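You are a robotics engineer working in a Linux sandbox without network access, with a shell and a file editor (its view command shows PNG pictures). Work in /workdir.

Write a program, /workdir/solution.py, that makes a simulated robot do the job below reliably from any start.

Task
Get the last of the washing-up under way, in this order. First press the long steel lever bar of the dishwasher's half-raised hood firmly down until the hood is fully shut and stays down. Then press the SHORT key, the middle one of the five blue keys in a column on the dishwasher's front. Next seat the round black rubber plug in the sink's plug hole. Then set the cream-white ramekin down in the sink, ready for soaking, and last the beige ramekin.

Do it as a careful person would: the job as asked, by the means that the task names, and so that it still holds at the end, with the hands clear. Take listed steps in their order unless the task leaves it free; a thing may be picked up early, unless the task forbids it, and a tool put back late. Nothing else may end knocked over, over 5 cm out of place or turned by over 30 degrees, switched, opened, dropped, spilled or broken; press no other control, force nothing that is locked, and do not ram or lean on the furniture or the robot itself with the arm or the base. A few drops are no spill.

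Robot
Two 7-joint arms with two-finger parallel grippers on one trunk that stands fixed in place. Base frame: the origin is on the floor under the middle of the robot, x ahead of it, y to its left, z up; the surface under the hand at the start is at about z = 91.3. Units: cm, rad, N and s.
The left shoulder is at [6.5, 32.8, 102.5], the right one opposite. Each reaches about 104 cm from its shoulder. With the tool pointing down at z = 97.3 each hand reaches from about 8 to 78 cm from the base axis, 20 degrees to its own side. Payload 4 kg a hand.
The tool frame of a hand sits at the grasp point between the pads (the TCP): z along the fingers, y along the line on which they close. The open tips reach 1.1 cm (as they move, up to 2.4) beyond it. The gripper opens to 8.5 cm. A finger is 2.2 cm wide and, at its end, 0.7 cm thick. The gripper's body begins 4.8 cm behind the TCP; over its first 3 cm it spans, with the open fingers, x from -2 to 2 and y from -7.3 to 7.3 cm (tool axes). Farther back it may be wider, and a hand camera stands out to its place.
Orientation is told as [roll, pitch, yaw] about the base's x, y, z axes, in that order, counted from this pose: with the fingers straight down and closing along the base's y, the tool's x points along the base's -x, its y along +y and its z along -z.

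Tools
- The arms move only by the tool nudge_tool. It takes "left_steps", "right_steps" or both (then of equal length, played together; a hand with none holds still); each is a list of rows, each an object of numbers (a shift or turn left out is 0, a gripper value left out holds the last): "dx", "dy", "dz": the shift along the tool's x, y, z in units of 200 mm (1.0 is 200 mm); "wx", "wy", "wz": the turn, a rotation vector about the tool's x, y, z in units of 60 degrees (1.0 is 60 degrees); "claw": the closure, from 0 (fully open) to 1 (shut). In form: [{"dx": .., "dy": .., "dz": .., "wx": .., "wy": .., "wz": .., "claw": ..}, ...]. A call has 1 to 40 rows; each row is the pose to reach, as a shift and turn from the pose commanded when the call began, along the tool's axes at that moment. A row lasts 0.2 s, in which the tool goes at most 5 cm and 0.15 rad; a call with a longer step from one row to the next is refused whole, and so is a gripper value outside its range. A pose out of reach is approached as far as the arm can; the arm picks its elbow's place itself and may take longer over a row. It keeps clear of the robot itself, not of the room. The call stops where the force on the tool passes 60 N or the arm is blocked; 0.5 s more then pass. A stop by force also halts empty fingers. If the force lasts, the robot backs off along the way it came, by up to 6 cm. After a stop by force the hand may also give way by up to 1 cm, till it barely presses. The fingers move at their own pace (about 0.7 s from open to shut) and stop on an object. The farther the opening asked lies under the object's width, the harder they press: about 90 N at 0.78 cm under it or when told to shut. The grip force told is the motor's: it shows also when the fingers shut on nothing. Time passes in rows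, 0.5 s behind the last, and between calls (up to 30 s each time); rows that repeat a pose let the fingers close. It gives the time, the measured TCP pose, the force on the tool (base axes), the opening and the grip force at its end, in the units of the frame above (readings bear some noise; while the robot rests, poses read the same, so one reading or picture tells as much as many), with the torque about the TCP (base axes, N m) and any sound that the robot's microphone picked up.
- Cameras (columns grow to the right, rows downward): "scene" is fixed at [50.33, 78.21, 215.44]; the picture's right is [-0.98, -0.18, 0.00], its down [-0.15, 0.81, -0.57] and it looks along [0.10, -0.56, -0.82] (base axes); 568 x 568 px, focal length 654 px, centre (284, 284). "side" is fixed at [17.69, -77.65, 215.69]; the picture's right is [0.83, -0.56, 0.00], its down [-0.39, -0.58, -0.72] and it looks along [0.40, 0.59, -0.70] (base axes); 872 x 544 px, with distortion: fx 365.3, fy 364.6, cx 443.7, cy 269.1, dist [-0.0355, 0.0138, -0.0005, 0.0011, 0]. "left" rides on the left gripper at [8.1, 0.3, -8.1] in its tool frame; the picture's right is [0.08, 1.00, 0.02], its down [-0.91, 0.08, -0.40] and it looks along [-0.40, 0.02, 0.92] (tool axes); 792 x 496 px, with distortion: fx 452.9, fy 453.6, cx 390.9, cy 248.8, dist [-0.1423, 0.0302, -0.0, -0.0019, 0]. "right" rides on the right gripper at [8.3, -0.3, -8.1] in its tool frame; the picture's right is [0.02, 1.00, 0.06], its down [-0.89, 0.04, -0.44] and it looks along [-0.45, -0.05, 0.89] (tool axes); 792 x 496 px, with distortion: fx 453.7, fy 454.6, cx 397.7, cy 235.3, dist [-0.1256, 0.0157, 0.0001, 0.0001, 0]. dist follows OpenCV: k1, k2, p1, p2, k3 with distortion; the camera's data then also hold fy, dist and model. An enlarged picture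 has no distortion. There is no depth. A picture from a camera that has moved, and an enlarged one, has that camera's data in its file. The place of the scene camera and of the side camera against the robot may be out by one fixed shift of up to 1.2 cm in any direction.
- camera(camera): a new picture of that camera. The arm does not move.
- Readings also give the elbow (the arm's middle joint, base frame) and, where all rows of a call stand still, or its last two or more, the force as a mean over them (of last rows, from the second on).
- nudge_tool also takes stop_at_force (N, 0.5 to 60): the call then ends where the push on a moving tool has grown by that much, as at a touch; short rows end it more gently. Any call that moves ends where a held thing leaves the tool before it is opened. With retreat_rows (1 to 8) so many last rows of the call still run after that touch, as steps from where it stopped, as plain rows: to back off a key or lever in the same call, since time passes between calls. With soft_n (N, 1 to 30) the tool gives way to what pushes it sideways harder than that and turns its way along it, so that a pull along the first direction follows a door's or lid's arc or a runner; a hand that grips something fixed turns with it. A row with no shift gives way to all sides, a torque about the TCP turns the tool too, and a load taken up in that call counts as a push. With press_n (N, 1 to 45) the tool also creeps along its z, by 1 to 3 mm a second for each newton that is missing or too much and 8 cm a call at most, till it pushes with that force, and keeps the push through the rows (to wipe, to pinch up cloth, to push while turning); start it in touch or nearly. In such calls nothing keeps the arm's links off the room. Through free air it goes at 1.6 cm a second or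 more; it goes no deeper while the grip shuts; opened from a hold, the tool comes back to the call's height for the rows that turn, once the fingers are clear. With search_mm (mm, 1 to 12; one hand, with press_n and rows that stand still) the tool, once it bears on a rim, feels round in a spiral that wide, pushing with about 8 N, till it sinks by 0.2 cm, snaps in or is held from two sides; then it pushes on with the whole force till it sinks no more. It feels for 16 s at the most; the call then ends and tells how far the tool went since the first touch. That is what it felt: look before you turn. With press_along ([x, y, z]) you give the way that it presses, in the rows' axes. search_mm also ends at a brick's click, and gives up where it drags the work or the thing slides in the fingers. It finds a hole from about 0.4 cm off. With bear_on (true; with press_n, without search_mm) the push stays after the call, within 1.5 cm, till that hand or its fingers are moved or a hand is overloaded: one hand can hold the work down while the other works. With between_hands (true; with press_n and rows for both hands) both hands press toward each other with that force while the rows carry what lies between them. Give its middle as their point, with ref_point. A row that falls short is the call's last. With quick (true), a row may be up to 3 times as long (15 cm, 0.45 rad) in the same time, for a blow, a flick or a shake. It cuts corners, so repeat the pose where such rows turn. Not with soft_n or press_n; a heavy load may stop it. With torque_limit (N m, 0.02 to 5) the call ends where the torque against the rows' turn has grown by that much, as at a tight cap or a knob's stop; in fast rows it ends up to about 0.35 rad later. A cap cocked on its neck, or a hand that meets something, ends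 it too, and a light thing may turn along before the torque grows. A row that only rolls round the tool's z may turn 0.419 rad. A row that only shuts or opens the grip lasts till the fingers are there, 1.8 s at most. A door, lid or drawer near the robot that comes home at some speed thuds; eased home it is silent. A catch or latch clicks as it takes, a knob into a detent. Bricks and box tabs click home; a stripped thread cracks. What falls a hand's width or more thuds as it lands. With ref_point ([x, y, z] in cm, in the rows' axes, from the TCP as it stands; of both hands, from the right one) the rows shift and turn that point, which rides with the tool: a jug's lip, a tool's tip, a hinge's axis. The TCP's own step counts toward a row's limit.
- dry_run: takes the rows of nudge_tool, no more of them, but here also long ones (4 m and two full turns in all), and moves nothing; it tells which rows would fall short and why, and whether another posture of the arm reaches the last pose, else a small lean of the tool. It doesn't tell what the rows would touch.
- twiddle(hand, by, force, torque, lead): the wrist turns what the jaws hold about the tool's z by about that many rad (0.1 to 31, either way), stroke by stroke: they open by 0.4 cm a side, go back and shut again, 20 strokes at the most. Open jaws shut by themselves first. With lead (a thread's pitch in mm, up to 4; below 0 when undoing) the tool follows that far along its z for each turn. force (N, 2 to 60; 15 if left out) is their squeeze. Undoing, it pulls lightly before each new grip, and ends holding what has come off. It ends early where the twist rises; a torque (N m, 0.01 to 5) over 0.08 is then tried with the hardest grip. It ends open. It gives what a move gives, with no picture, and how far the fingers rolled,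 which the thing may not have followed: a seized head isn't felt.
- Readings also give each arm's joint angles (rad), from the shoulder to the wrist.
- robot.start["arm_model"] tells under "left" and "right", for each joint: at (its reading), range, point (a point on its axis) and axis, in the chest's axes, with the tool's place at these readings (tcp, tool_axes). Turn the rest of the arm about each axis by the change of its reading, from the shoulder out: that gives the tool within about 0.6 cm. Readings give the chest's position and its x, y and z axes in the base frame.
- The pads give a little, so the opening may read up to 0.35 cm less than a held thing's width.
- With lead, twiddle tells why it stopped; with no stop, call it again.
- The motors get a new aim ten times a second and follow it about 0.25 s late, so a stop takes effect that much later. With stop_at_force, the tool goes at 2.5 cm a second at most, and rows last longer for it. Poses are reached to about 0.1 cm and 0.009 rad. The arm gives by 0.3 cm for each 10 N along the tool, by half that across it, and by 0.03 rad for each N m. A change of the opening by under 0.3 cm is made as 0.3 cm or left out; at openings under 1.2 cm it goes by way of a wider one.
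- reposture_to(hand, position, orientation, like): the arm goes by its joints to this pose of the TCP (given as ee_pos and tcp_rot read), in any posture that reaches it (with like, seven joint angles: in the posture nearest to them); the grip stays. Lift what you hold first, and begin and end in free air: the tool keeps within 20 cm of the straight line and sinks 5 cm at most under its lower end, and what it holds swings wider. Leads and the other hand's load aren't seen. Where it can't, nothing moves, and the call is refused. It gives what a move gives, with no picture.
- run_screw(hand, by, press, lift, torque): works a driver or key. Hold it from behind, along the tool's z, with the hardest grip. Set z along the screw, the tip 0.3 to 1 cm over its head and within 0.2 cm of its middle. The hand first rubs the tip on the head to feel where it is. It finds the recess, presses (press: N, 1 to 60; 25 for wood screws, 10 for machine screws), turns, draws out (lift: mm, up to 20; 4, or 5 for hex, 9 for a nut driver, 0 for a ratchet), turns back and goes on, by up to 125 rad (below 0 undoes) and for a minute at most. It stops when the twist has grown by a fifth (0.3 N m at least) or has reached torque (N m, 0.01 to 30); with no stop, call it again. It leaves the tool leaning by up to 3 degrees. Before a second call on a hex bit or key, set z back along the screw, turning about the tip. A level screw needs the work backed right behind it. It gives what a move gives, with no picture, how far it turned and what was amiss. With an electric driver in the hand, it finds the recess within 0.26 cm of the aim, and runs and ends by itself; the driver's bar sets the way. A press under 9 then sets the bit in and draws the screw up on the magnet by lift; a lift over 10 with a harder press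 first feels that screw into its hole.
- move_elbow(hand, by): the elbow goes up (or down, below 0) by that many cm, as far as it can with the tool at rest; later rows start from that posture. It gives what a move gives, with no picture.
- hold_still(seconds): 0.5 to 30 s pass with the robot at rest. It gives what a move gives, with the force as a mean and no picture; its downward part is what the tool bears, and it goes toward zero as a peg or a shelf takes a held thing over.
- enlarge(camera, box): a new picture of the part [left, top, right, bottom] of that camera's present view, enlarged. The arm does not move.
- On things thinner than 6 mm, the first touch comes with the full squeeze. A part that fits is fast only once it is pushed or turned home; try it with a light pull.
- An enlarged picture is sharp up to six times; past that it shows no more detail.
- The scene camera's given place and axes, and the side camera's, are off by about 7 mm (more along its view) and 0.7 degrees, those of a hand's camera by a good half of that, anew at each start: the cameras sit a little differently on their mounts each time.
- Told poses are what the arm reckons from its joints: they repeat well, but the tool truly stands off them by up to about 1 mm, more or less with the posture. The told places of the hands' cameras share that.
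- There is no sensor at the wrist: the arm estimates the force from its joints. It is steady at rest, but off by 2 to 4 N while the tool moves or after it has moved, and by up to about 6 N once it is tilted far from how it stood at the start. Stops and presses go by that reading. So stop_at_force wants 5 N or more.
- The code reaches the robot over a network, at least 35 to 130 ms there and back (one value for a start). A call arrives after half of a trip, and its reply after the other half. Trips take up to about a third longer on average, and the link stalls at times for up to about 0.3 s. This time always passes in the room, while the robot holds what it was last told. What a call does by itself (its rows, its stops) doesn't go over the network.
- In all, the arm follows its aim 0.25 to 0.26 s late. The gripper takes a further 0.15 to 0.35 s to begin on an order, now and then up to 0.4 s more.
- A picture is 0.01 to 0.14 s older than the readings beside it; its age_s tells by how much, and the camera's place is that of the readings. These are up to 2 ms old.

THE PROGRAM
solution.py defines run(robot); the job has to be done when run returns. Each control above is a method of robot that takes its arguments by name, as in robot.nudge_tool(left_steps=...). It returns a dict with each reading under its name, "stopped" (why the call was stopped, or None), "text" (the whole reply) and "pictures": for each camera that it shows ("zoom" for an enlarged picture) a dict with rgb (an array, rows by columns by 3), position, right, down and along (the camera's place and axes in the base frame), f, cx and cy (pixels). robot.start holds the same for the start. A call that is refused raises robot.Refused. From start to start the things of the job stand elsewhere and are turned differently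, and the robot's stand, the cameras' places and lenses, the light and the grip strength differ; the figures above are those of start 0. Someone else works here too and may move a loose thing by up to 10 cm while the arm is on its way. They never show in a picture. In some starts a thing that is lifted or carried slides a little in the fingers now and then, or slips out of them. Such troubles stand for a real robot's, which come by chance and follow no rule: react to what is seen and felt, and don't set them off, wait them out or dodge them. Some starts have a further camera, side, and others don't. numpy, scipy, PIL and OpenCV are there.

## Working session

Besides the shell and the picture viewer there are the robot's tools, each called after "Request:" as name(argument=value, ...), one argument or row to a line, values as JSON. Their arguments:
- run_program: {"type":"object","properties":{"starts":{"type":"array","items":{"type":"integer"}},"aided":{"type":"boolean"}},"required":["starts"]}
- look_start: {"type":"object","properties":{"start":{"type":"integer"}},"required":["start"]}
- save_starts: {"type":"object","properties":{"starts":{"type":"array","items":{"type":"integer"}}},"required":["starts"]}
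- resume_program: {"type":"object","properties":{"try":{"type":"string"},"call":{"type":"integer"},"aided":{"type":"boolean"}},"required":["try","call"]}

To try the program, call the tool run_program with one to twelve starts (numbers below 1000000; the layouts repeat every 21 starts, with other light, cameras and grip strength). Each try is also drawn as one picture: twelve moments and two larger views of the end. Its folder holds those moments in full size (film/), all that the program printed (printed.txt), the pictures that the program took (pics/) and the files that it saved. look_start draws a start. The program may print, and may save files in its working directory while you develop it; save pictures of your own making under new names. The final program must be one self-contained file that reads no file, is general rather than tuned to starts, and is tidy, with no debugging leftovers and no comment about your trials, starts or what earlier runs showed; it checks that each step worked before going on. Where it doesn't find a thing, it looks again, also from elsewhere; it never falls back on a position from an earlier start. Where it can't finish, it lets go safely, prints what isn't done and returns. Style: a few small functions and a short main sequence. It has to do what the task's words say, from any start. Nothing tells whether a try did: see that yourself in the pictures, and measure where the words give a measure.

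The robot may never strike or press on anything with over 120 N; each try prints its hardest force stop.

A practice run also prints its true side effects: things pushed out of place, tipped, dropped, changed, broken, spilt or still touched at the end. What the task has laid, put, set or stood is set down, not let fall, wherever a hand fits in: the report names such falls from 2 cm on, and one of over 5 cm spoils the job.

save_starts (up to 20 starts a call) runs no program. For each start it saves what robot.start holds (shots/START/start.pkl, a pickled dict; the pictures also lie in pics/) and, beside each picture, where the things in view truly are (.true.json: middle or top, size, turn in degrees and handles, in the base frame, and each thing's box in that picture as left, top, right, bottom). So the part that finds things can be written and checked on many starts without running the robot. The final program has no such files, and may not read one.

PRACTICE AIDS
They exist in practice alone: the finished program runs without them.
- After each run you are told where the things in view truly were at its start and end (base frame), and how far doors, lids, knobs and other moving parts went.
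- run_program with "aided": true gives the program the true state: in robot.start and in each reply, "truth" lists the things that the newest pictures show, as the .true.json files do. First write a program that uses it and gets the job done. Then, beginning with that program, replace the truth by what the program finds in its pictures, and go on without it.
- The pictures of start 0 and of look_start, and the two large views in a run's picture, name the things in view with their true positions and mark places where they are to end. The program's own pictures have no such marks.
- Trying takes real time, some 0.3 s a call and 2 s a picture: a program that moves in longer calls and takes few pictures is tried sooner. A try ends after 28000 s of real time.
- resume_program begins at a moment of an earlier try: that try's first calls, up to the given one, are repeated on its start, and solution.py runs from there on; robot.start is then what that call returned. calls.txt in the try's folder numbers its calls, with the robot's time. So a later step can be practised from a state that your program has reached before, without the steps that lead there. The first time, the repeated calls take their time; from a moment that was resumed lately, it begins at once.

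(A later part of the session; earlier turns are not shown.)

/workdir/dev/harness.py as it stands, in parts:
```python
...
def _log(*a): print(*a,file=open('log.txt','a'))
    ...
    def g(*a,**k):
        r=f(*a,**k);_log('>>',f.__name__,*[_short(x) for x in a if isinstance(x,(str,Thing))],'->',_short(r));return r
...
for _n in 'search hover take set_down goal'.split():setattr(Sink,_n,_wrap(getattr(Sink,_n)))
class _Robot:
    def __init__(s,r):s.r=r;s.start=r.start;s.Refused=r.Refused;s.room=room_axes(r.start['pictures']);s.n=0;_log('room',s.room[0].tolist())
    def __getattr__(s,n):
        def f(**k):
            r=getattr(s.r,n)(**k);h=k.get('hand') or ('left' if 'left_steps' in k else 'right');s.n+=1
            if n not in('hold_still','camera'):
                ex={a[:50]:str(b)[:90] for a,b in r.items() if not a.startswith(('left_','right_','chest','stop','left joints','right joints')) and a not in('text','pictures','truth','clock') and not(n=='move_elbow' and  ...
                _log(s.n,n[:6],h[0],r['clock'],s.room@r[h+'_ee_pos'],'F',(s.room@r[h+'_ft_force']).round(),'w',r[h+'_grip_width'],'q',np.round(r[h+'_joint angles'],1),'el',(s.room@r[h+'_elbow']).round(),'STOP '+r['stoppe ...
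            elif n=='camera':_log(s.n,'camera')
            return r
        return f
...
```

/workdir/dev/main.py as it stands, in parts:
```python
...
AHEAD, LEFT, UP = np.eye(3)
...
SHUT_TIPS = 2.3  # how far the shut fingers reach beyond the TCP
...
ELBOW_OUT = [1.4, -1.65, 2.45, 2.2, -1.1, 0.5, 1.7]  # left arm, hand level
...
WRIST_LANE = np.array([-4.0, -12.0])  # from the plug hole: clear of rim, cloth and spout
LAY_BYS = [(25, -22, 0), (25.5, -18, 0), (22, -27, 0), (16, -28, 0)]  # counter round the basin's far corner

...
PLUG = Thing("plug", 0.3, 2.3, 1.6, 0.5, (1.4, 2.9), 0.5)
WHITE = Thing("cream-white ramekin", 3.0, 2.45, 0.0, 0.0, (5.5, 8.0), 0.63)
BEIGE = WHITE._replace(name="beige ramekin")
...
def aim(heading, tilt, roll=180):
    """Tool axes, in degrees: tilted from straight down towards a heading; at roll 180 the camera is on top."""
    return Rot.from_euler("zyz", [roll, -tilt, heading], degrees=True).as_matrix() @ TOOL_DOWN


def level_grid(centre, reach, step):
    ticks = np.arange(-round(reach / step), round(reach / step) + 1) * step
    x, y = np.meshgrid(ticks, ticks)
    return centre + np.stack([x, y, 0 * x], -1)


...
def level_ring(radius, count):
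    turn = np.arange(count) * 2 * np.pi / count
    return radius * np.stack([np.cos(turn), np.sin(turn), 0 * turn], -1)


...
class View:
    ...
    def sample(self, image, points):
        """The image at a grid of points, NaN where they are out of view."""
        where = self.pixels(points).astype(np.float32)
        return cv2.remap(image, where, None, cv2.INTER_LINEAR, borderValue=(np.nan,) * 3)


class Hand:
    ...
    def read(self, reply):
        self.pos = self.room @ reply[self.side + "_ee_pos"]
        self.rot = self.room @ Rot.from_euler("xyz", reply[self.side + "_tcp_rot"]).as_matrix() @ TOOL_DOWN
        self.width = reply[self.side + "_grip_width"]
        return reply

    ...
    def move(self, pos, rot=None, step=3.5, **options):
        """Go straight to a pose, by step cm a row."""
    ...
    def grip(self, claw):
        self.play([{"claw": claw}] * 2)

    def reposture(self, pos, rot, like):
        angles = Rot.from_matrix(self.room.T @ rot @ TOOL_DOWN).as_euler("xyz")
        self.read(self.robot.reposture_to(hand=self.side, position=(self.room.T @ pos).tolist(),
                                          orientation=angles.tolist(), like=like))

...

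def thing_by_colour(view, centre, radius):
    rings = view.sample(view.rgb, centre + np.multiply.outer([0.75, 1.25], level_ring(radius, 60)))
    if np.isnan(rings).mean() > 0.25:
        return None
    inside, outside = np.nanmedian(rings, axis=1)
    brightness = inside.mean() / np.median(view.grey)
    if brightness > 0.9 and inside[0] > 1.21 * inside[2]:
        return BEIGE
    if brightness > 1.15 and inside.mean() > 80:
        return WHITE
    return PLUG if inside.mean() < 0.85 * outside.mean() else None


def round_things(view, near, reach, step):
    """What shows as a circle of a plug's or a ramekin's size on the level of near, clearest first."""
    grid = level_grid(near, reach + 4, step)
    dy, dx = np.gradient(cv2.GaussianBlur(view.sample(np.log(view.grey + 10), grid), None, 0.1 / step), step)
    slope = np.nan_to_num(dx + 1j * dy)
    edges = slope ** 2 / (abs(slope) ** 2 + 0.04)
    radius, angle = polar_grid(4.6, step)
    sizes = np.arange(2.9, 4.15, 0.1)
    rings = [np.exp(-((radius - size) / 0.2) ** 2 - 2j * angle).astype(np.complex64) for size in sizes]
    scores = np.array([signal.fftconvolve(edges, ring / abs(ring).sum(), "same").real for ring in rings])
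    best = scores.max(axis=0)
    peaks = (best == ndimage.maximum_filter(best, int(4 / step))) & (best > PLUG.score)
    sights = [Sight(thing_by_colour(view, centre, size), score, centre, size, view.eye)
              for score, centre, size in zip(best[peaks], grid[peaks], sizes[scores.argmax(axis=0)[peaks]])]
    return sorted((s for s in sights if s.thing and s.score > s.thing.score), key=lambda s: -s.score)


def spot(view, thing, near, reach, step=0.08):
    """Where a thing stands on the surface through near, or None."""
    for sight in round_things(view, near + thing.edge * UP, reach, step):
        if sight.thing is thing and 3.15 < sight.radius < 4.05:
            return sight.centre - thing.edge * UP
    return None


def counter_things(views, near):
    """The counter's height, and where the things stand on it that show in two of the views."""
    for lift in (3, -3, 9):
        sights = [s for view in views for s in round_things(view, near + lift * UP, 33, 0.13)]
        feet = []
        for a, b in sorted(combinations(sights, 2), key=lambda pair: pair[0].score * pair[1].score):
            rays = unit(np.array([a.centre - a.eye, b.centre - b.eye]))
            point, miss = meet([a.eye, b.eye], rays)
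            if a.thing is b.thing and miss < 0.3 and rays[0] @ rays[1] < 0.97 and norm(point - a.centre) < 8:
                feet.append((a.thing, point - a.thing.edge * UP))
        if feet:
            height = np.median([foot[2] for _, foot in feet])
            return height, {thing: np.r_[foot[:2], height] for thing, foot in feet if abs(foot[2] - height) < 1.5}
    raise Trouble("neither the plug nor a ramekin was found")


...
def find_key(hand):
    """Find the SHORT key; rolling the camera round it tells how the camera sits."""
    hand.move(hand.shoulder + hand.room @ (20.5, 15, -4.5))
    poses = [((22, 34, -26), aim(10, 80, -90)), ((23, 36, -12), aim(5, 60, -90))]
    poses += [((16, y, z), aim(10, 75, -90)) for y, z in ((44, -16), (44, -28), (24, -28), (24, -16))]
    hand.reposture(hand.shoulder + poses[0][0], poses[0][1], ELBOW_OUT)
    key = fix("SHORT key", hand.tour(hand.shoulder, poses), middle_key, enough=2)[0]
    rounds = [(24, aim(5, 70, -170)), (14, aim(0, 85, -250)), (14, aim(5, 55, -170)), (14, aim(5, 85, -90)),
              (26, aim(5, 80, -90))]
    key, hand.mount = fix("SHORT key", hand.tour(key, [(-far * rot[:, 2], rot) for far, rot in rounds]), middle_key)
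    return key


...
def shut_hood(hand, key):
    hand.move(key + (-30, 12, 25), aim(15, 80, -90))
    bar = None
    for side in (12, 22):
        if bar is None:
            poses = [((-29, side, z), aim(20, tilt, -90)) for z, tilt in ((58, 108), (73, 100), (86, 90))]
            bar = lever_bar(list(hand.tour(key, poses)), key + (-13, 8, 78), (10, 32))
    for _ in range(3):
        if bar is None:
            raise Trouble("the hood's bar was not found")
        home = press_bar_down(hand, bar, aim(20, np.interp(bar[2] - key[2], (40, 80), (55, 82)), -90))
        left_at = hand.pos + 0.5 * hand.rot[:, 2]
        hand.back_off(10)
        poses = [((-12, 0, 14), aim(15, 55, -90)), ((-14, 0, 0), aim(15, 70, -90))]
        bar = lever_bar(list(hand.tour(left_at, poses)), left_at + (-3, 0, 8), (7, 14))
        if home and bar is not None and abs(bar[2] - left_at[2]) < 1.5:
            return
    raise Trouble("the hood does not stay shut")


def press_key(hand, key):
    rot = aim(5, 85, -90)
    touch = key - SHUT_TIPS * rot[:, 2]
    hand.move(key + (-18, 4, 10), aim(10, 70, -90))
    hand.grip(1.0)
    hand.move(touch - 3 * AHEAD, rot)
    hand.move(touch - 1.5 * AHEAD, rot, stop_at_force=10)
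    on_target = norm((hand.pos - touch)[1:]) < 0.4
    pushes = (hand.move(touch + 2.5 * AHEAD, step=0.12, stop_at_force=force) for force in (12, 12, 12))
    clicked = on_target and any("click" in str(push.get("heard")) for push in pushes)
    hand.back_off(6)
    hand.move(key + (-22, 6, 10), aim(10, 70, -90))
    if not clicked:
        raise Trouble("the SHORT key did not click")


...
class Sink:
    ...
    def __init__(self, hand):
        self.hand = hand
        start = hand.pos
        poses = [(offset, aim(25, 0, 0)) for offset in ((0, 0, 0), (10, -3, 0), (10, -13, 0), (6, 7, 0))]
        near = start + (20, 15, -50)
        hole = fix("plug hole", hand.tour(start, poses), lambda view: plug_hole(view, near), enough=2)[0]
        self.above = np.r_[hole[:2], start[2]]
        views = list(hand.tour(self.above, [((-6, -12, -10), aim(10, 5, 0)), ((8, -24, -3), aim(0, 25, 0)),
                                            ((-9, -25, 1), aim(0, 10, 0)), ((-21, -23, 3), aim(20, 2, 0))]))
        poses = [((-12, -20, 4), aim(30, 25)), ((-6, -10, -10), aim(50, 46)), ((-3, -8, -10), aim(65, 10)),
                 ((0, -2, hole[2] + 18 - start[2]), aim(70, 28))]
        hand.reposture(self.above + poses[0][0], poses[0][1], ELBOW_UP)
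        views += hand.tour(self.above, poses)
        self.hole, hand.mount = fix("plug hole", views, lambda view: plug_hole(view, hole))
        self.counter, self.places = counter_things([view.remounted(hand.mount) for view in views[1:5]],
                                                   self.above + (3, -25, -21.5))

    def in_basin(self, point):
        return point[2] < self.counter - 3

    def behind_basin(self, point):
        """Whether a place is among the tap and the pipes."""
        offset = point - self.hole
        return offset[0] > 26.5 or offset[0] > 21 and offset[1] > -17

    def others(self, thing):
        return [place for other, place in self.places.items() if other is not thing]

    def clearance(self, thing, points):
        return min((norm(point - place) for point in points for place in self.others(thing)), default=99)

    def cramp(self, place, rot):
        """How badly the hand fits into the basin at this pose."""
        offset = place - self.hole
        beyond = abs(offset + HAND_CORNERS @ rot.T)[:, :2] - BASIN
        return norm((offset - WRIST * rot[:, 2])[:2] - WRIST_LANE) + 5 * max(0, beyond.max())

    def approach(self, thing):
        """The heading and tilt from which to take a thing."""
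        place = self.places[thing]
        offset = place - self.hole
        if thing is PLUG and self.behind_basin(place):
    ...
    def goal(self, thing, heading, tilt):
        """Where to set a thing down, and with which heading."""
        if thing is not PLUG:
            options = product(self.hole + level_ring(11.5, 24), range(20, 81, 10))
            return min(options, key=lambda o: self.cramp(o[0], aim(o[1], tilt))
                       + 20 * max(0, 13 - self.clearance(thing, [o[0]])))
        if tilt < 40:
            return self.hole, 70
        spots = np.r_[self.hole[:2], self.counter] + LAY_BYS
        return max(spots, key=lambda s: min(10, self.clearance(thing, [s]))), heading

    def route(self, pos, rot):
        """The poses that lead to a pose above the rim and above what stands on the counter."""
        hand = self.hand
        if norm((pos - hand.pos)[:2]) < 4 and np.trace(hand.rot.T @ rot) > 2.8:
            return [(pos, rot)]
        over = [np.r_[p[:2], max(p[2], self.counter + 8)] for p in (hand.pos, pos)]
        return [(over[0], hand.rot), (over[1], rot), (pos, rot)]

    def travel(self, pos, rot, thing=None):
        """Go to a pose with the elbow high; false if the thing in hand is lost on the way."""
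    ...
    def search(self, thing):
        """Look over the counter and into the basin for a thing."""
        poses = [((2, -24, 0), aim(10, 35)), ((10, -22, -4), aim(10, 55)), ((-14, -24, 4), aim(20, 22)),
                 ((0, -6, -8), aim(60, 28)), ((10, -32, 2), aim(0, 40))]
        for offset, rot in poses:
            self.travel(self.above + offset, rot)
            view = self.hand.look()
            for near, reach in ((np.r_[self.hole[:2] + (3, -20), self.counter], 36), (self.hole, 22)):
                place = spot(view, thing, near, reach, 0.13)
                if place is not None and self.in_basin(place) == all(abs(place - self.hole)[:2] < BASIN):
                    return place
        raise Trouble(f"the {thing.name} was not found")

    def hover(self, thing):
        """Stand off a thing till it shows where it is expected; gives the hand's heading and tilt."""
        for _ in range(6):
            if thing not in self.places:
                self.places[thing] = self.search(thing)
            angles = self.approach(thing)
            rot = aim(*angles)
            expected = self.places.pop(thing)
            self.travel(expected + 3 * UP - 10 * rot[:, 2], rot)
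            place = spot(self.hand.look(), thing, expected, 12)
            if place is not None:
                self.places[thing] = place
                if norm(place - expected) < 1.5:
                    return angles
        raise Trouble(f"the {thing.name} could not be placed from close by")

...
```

View /workdir/v/a.png

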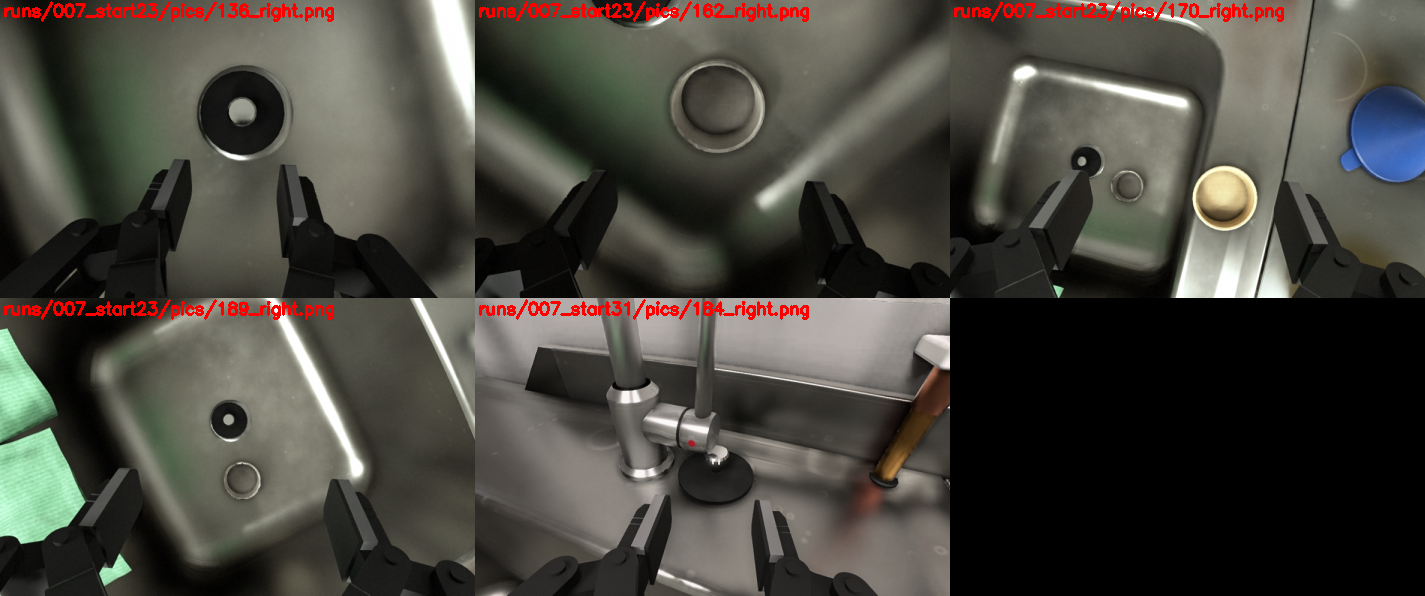

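```bash
cd /workdir && cat > ed.py <<'E'
def edit(*pairs,f='/workdir/dev/main.py'):
    s=open(f).read()
    for a,b in zip(pairs[::2],pairs[1::2]):
        if isinstance(a,tuple):
            i=s.index(a[0]);j=s.index(a[1],i+1);s=s[:i]+b+s[j:]
        else:
            assert s.count(a)==1,(s.count(a),a);s=s.replace(a,b)
    open(f,'w').write(s)
E
python3 - <<'E'
from ed import edit
edit(('def thing_by_colour','def round_things'),'''def thing_by_colour(view, centre, radius, shaded):
    """What a circle's colours make it; in the basin's shade a ramekin is no lighter than the steel."""
    rings = view.sample(view.rgb, centre + np.multiply.outer([0.8, 1.25], level_ring(radius, 60)))
    if np.isnan(rings).mean() > 0.25:
        return None
    colour = np.nanmedian(rings[0], axis=0)
    inside, outside = colour.mean(), np.nanmedian(rings[1])
    if inside > (0.5 * outside if shaded else max(80, 1.05 * np.median(view.grey))):
        return BEIGE if colour[0] > 1.21 * colour[2] else WHITE
    return PLUG if inside < 0.85 * outside else None


''',
'def round_things(view, near, reach, step):','def round_things(view, near, reach, shaded=False):',
'    grid = level_grid(near, reach + 4, step)\n','    step = 0.08 if reach < 15 else 0.13\n    grid = level_grid(near, reach + 4, step)\n',
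'thing_by_colour(view, centre, size)','thing_by_colour(view, centre, size, shaded)',
'def spot(view, thing, near, reach, step=0.08):','def spot(view, thing, near, reach, shaded):',
'near + thing.edge * UP, reach, step)','near + thing.edge * UP, reach, shaded)',
'33, 0.13)','33)',
'spot(view, thing, near, reach, 0.13)','spot(view, thing, near, reach, self.in_basin(near))',
'thing, expected, 12)','thing, expected, 12, self.in_basin(expected))',
'''[(24, aim(5, 70, -170)), (14, aim(0, 85, -250)), (14, aim(5, 55, -170)), (14, aim(5, 85, -90)),
              (26, aim(5, 80, -90))]''','''[(24, aim(5, 75, -10)), (14, aim(0, 80, 70)), (14, aim(5, 55, -40)), (14, aim(5, 85, -90)),
              (26, aim(5, 80, -90))]''',
'hand.move(key + (-30, 12, 25), aim(15, 80, -90))','hand.reposture(key + (-30, 12, 25), aim(15, 80, -90), ELBOW_OUT)',
'hand.move(key + (-18, 4, 10), aim(10, 70, -90))','hand.move(key + (-26, 8, 25), aim(10, 70, -90))\n    hand.reposture(key + (-20, 4, 10), aim(10, 75, -90), ELBOW_OUT)',
'''self.above + (3, -25, -21.5))
''','''self.above + (3, -25, -21.5))
        for thing in (PLUG, WHITE, BEIGE):
            if thing not in self.places:
                self.places[thing] = self.search(thing)
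        self.feel_counter()

    def feel_counter(self):
        """Take the counter's exact height by a light touch on a free spot."""
        hand, rot = self.hand, aim(12, 30)
        tip = rot @ (-1.1, 0, SHUT_TIPS)
        place = self.lay_by(None)
        self.travel(place - tip + 5 * UP, rot)
        hand.grip(1.0)
        hand.move(place - tip + 1.5 * UP, stop_at_force=8)
        touched = hand.move(place - tip - 2 * UP, step=0.1, stop_at_force=6)["stopped"]
        felt = (hand.pos + tip)[2]
        if touched and abs(felt - self.counter) < 1.4:
            self.counter = felt
            self.places = {thing: np.r_[place[:2], felt] for thing, place in self.places.items()}
        hand.move(hand.pos + 6 * UP, step=1.5)

    def lay_by(self, thing):
        """A spot on the counter that the other things leave free."""
        spots = np.r_[self.hole[:2], self.counter] + LAY_BYS
        return max(spots, key=lambda place: min(10, self.clearance(thing, [place])))
''',
'''        spots = np.r_[self.hole[:2], self.counter] + LAY_BYS
        return max(spots, key=lambda s: min(10, self.clearance(thing, [s]))), heading
''','''        return self.lay_by(thing), heading
''',
'(16, -28, 0)]','(16, -28, 0), (8, -29, 0)]',
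'''        return [(over[0], hand.rot), (over[1], rot), (pos, rot)]
''','''        rise = [(over[0], hand.rot)] if over[0][2] > hand.pos[2] + 1 else []
        return rise + [(over[1], rot)] + ([(pos, rot)] if over[1][2] > pos[2] else [])
''')
edit("class _Robot:","""_tbc=thing_by_colour
def thing_by_colour(view,centre,radius,shaded):
    r=_tbc(view,centre,radius,shaded);g=np.nanmedian(view.sample(view.rgb, centre + np.multiply.outer([0.8, 1.25], level_ring(radius, 60))),axis=1)
    _log('  colour',r and r.name,shaded,centre,'r%.1f in %.0f out %.0f med %.0f r/b %.2f'%(radius,g[0].mean(),g[1].mean(),np.median(view.grey),g[0,0]/g[0,2]));return r
class _Robot:""",f='dev/harness.py')
E
cat dev/main.py dev/harness.py > solution.py; python3 -c "import solution"
```

```text
(no output)
```

Request:
run_program(
  starts=[31,32,34,36],
)

```text
start 31: the program ran to its end; ended at 261 s after 155 calls; force stops 0; side effects: none; picture: runs/008_start31/film.png
truly, at the start (base frame, cm): hood handle middle [92.3, 41.6, 151.6], turned to 30.0 degrees (shut 0.0, open 60.0); short wash key middle [60.9, 31.5, 68.6], slid to -0.0 (shut 0.0, open 0.2); sink plug middle [80.6, -60.0, 92.2], turned -3.0 degrees; plug hole top [65.7, -29.1, 61.9], turned -132.0 degrees; ramekin middle [42.3, -46.0, 92.3], turned -134.0 degrees; sink top [65.7, -29.1, 61.9], turned -132.0 degrees; ramekin middle [51.4, -54.2, 92.3], turned -132.0 degrees; microfibre cloth middle [46.1, -14.5, 91.7], its own corners [[45.0, -2.6, 89.7], [44.6, -3.4, 91.4], [57.8, -13.9, 89.2], [56.6, -13.0, 87.7]], 46% lying open; lid middle [17.7, -56.0, 103.9], turned -59.0 degrees; stain powder tub middle [17.7, -56.0, 97.8], turned -59.0 degrees; microfibre cloth middle [56.1, -4.4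, 91.5], its own corners [[52.0, 5.3, 90.9], [53.1, 4.3, 93.2], [65.7, -6.2, 89.8], [63.8, -2.9, 87.2]], 48% lying open; scouring sponge middle [64.8, 6.0, 93.1]
truly, at the end (base frame, cm): hood handle middle [96.8, 37.5, 125.5], turned to -0.0 degrees (shut 0.0, open 60.0); short wash key middle [60.9, 31.5, 68.6], slid to -0.0 (shut 0.0, open 0.2); sink plug middle [80.6, -60.0, 92.2], turned -3.0 degrees; plug hole top [65.7, -29.1, 61.9], turned -132.0 degrees; ramekin middle [42.3, -46.0, 92.3], turned -134.0 degrees; sink top [65.7, -29.1, 61.9], turned -132.0 degrees; ramekin middle [51.4, -54.2, 92.3], turned -132.0 degrees; tap lever middle [80.9, -58.9, 97.7], turned to 0.0 degrees (shut 0.0, open 40.0); drain key middle [60.9, 31.5, 73.8], slid to -0.0 (shut 0.0, open 0.2); long wash key middle [60.9, 31.5, 71.2], slid to -0.0 (shut 0.0, open 0.2); rinse key middle [60.9, 31.5, 66.0], slid to -0.0 (shut 0.0, open 0.2); stopcock stop tap middle [68.7, -70.5, 118.5], turned to 85.0 degrees (shut 0.0, open 85.0); power key middle [60.9, 31.5, 63.2], slid to -0.0 (shut 0.0, open 0.2); soap pump middle [62.6, -80.6, 111.0], slid to -0.0 (shut 0.0, open 1.3); spray tap spout middle [78.7, -48.8, 127.0], turned to 0.0 degrees (shut 0.0, open 60.0); washing-up liquid bottle middle [101.0, -29.1, 102.6], turned -150.0 degrees
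truly, parts that move: hood handle turns from 0 (shut) to 60 (open) degrees: 30 at the start, -0 to 30 on the way, -0 at the end; short wash key slides from 0 (shut) to 2 (open) mm: -0 at the start, -0 to 2 on the way, -0 at the end; drain key slides from 0 (shut) to 2 (open) mm: -0 at the start, -0 to -0 on the way, -0 at the end; long wash key slides from 0 (shut) to 2 (open) mm: -0 at the start, -0 to -0 on the way, -0 at the end; rinse key slides from 0 (shut) to 2 (open) mm: -0 at the start, -0 to -0 on the way, -0 at the end; power key slides from 0 (shut) to 2 (open) mm: -0 at the start, -0 to -0 on the way, -0 at the end; right slide block turns from -2 (shut) to 62 (open) degrees: 30 at the start, -0 to 30 on the way, -0 at the end; dishwasher hood slides from 0 (shut) to 495 (open) mm: 243.8 at the start, 0.3 to 243.8 on the way, 0.3 at the end
Stopped: the plug could not be placed from close by. Not done: seat the plug; set the cream-white ramekin in the sink; set the beige ramekin in the sink.

start 32: the program ran to its end; ended at 255 s after 156 calls; force stops 0; side effects: none; picture: runs/008_start32/film.png
truly, at the start (base frame, cm): hood handle middle [93.7, 44.8, 151.7], turned to 30.0 degrees (shut 0.0, open 60.0); short wash key middle [62.9, 32.9, 68.8], slid to -0.0 (shut 0.0, open 0.2); sink plug middle [85.5, -53.6, 92.4], turned -139.0 degrees; plug hole top [71.2, -27.3, 62.1], turned -129.0 degrees; ramekin middle [45.8, -43.0, 92.5], turned 49.0 degrees; sink top [71.2, -27.3, 62.1], turned -129.0 degrees; ramekin middle [56.3, -51.6, 92.5], turned -135.0 degrees; cutlery basket middle [29.0, -54.2, 97.9], turned -133.0 degrees; microfibre cloth middle [50.8, -13.8, 91.9], its own corners [[49.0, -2.1, 89.9], [48.7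, -2.9, 91.6], [62.4, -12.6, 89.3], [61.2, -11.8, 87.9]], 46% lying open; mug middle [44.5, -68.5, 96.4], turned 26.0 degrees; microfibre cloth middle [60.2, -3.2, 91.6], its own corners [[55.5, 6.3, 91.1], [56.7, 5.3, 93.4], [69.9, -4.5, 89.9], [67.8, -1.2, 87.3]], 48% lying open; scouring sponge middle [68.2, 7.7, 93.3]
truly, at the end (base frame, cm): hood handle middle [98.4, 41.0, 125.7], turned to -0.0 degrees (shut 0.0, open 60.0); short wash key middle [62.9, 32.9, 68.8], slid to -0.0 (shut 0.0, open 0.2); sink plug middle [85.5, -53.6, 92.4], turned -139.0 degrees; plug hole top [71.2, -27.3, 62.1], turned -129.0 degrees; ramekin middle [45.8, -43.0, 92.5], turned 49.0 degrees; sink top [71.2, -27.3, 62.1], turned -129.0 degrees; ramekin middle [56.3, -51.6, 92.5], turned -135.0 degrees; tap lever middle [88.1, -56.2, 97.9], turned to 0.0 degrees (shut 0.0, open 40.0); drain key middle [62.9, 32.9, 74.0], slid to -0.0 (shut 0.0, open 0.2); long wash key middle [62.9, 32.9, 71.4], slid to -0.0 (shut 0.0, open 0.2); rinse key middle [62.9, 32.9, 66.2], slid to -0.0 (shut 0.0, open 0.2); power key middle [62.9, 32.9, 63.4], slid to -0.0 (shut 0.0, open 0.2); stopcock stop tap middle [76.5, -68.5, 118.7], turned to 85.0 degrees (shut 0.0, open 85.0); chrysanthemum head middle [65.5, 74.9, 66.5], turned -136.0 degrees; spray tap spout middle [85.2, -46.3, 127.2], turned to 0.0 degrees (shut 0.0, open 60.0); soap pump middle [71.1, -78.9, 111.1], slid to -0.0 (shut 0.0, open 1.3)
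truly, parts that move: hood handle turns from 0 (shut) to 60 (open) degrees: 30 at the start, -0 to 30 on the way, -0 at the end; short wash key slides from 0 (shut) to 2 (open) mm: -0 at the start, -0 to 2 on the way, -0 at the end; drain key slides from 0 (shut) to 2 (open) mm: -0 at the start, -0 to -0 on the way, -0 at the end; long wash key slides from 0 (shut) to 2 (open) mm: -0 at the start, -0 to -0 on the way, -0 at the end; rinse key slides from 0 (shut) to 2 (open) mm: -0 at the start, -0 to -0 on the way, -0 at the end; power key slides from 0 (shut) to 2 (open) mm: -0 at the start, -0 to -0 on the way, -0 at the end; right slide block turns from -2 (shut) to 62 (open) degrees: 30 at the start, -0 to 30 on the way, -0 at the end; dishwasher hood slides from 0 (shut) to 495 (open) mm: 243.8 at the start, 0.3 to 243.8 on the way, 0.3 at the end
Stopped: the plug could not be placed from close by. Not done: seat the plug; set the cream-white ramekin in the sink; set the beige ramekin in the sink.

start 34: the program ran to its end; ended at 501 s after 283 calls; force stops 0; side effects: cloth was pushed out of place; picture: runs/008_start34/film.png
truly, at the start (base frame, cm): hood handle middle [91.6, 16.2, 152.3], turned to 30.0 degrees (shut 0.0, open 60.0); short wash key middle [59.0, 11.3, 69.3], slid to -0.0 (shut 0.0, open 0.2); sink plug middle [52.4, -91.2, 93.0], turned 80.0 degrees; plug hole top [54.0, -49.3, 62.6], turned -141.0 degrees; ramekin middle [22.3, -54.5, 93.1], turned -129.0 degrees; sink top [54.0, -49.3, 62.6], turned -141.0 degrees; ramekin middle [30.3, -64.9, 93.1], turned -137.0 degrees; microfibre cloth middle [37.0, -31.7, 92.4], its own corners [[37.8, -19.8, 90.5], [37.3, -20.6, 92.2], [48.6, -33.0, 89.9],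 [47.6, -31.9, 88.5]], 46% lying open; microfibre cloth middle [48.5, -23.3, 92.2], its own corners [[46.0, -13.1, 91.7], [46.9, -14.3, 93.9], [57.7, -26.7, 90.5], [56.4, -23.1, 87.9]], 48% lying open; scouring sponge middle [58.7, -14.5, 93.8]; overflow pipe middle [5.4, -62.2, 102.6], turned 156.0 degrees
truly, at the end (base frame, cm): hood handle middle [95.4, 11.4, 126.3], turned to -0.0 degrees (shut 0.0, open 60.0); short wash key middle [59.0, 11.3, 69.3], slid to -0.0 (shut 0.0, open 0.2); sink plug middle [54.2, -49.3, 64.2], turned 137.0 degrees; plug hole top [54.0, -49.3, 62.6], turned -141.0 degrees; ramekin middle [43.2, -53.8, 64.2], turned -121.0 degrees; sink top [54.0, -49.3, 62.6], turned -141.0 degrees; ramekin middle [46.7, -40.4, 64.2], turned -69.0 degrees; drain key middle [59.0, 11.3, 74.5], slid to -0.0 (shut 0.0, open 0.2); long wash key middle [59.0, 11.3, 71.9], slid to -0.0 (shut 0.0, open 0.2); rinse key middle [59.0, 11.3, 66.7], slid to -0.0 (shut 0.0, open 0.2); microfibre cloth middle [33.3, -28.0, 92.8], its own corners [[35.0, -17.6, 87.1], [33.4, -17.7, 88.7], [45.2, -28.4, 94.7], [44.7, -28.6, 93.0]], 46% lying open; microfibre cloth middle [48.6, -23.6, 92.1], its own corners [[45.8, -13.4, 91.6], [47.0, -14.8, 93.7], [57.9, -27.1, 90.5], [56.4, -22.8, 87.8]], 48% lying open; power key middle [59.0, 11.3, 63.9], slid to -0.0 (shut 0.0, open 0.2); chrysanthemum head middle [70.7, 51.7, 67.0], turned -149.0 degrees; wilted flower middle [77.6, 53.8, 66.2], turned -149.0 degrees; scouring sponge middle [58.7, -14.5, 93.9]
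truly, parts that move: hood handle turns from 0 (shut) to 60 (open) degrees: 30 at the start, -0 to 30 on the way, -0 at the end; short wash key slides from 0 (shut) to 2 (open) mm: -0 at the start, -0 to 1.2 on the way, -0 at the end; drain key slides from 0 (shut) to 2 (open) mm: -0 at the start, -0 to -0 on the way, -0 at the end; long wash key slides from 0 (shut) to 2 (open) mm: -0 at the start, -0 to -0 on the way, -0 at the end; rinse key slides from 0 (shut) to 2 (open) mm: -0 at the start, -0 to -0 on the way, -0 at the end; power key slides from 0 (shut) to 2 (open) mm: -0 at the start, -0 to -0 on the way, -0 at the end; right slide block turns from -2 (shut) to 62 (open) degrees: 30 at the start, -0 to 30 on the way, -0 at the end; dishwasher hood slides from 0 (shut) to 495 (open) mm: 141 at the start, 0.3 to 141 on the way, 0.3 at the end
Stopped: the beige ramekin could not be placed from close by. Not done: set the beige ramekin in the sink.

start 36: the program ran to its end; ended at 336 s after 200 calls; force stops 0; side effects: none; picture: runs/008_start36/film.png
truly, at the start (base frame, cm): hood handle middle [94.6, 47.5, 152.4], turned to 30.0 degrees (shut 0.0, open 60.0); short wash key middle [63.6, 36.4, 69.4], slid to -0.0 (shut 0.0, open 0.2); sink plug middle [61.6, -53.3, 93.1], turned 132.0 degrees; plug hole top [70.3, -24.0, 62.7], turned -130.0 degrees; ramekin middle [35.1, -30.4, 93.1], turned 15.0 degrees; sink top [70.3, -24.0, 62.7], turned -130.0 degrees; ramekin middle [50.5, -44.3, 93.1], turned -130.0 degrees; microfibre cloth middle [50.2, -10.0, 92.5], its own corners [[48.7, 1.8, 90.5], [48.4, 1.0, 92.3], [61.9, -9.1, 90.0], [60.6, -8.2, 88.5]], 46% lying open; lid middle [40.1, -66.6, 120.4], turned -20.0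 degrees; machine detergent can middle [40.1, -66.6, 106.8], turned -20.0 degrees; scouring sponge middle [68.2, 11.1, 93.9]
truly, at the end (base frame, cm): hood handle middle [99.2, 43.6, 126.3], turned to -0.0 degrees (shut 0.0, open 60.0); short wash key middle [63.6, 36.4, 69.4], slid to -0.0 (shut 0.0, open 0.2); sink plug middle [70.4, -24.0, 64.2], turned -170.0 degrees; plug hole top [70.3, -24.0, 62.7], turned -130.0 degrees; ramekin middle [60.7, -30.5, 64.2], turned 23.0 degrees; sink top [70.3, -24.0, 62.7], turned -130.0 degrees; ramekin middle [50.5, -44.3, 93.1], turned -130.0 degrees; stopcock stop tap middle [74.5, -65.3, 119.3], turned to 85.0 degrees (shut 0.0, open 85.0); lid middle [40.1, -66.6, 120.4], turned -20.0 degrees; drain key middle [63.6, 36.4, 74.6], slid to -0.0 (shut 0.0, open 0.2); soap pump middle [68.8, -75.5, 111.8], slid to -0.0 (shut 0.0, open 1.3); machine detergent can middle [40.1, -66.6, 106.8], turned -20.0 degrees; long wash key middle [63.6, 36.4, 72.0], slid to -0.0 (shut 0.0, open 0.2); rinse key middle [63.6, 36.4, 66.8], slid to -0.0 (shut 0.0, open 0.2); power key middle [63.6, 36.4, 64.0], slid to -0.0 (shut 0.0, open 0.2); mug middle [62.0, -74.7, 97.1], turned 155.0 degrees
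truly, parts that move: hood handle turns from 0 (shut) to 60 (open) degrees: 30 at the start, -0 to 30 on the way, -0 at the end; short wash key slides from 0 (shut) to 2 (open) mm: -0 at the start, -0 to 2 on the way, -0 at the end; drain key slides from 0 (shut) to 2 (open) mm: -0 at the start, -0 to -0 on the way, -0 at the end; long wash key slides from 0 (shut) to 2 (open) mm: -0 at the start, -0 to -0 on the way, -0 at the end; rinse key slides from 0 (shut) to 2 (open) mm: -0 at the start, -0 to -0 on the way, -0 at the end; power key slides from 0 (shut) to 2 (open) mm: -0 at the start, -0 to -0 on the way, -0 at the end; right slide block turns from -2 (shut) to 62 (open) degrees: 30 at the start, -0 to 30 on the way, -0 at the end; dishwasher hood slides from 0 (shut) to 495 (open) mm: 243.7 at the start, 0.3 to 243.7 on the way, 0.3 at the end
Stopped: the cream-white ramekin was not found. Not done: set the cream-white ramekin in the sink; set the beige ramekin in the sink.
```

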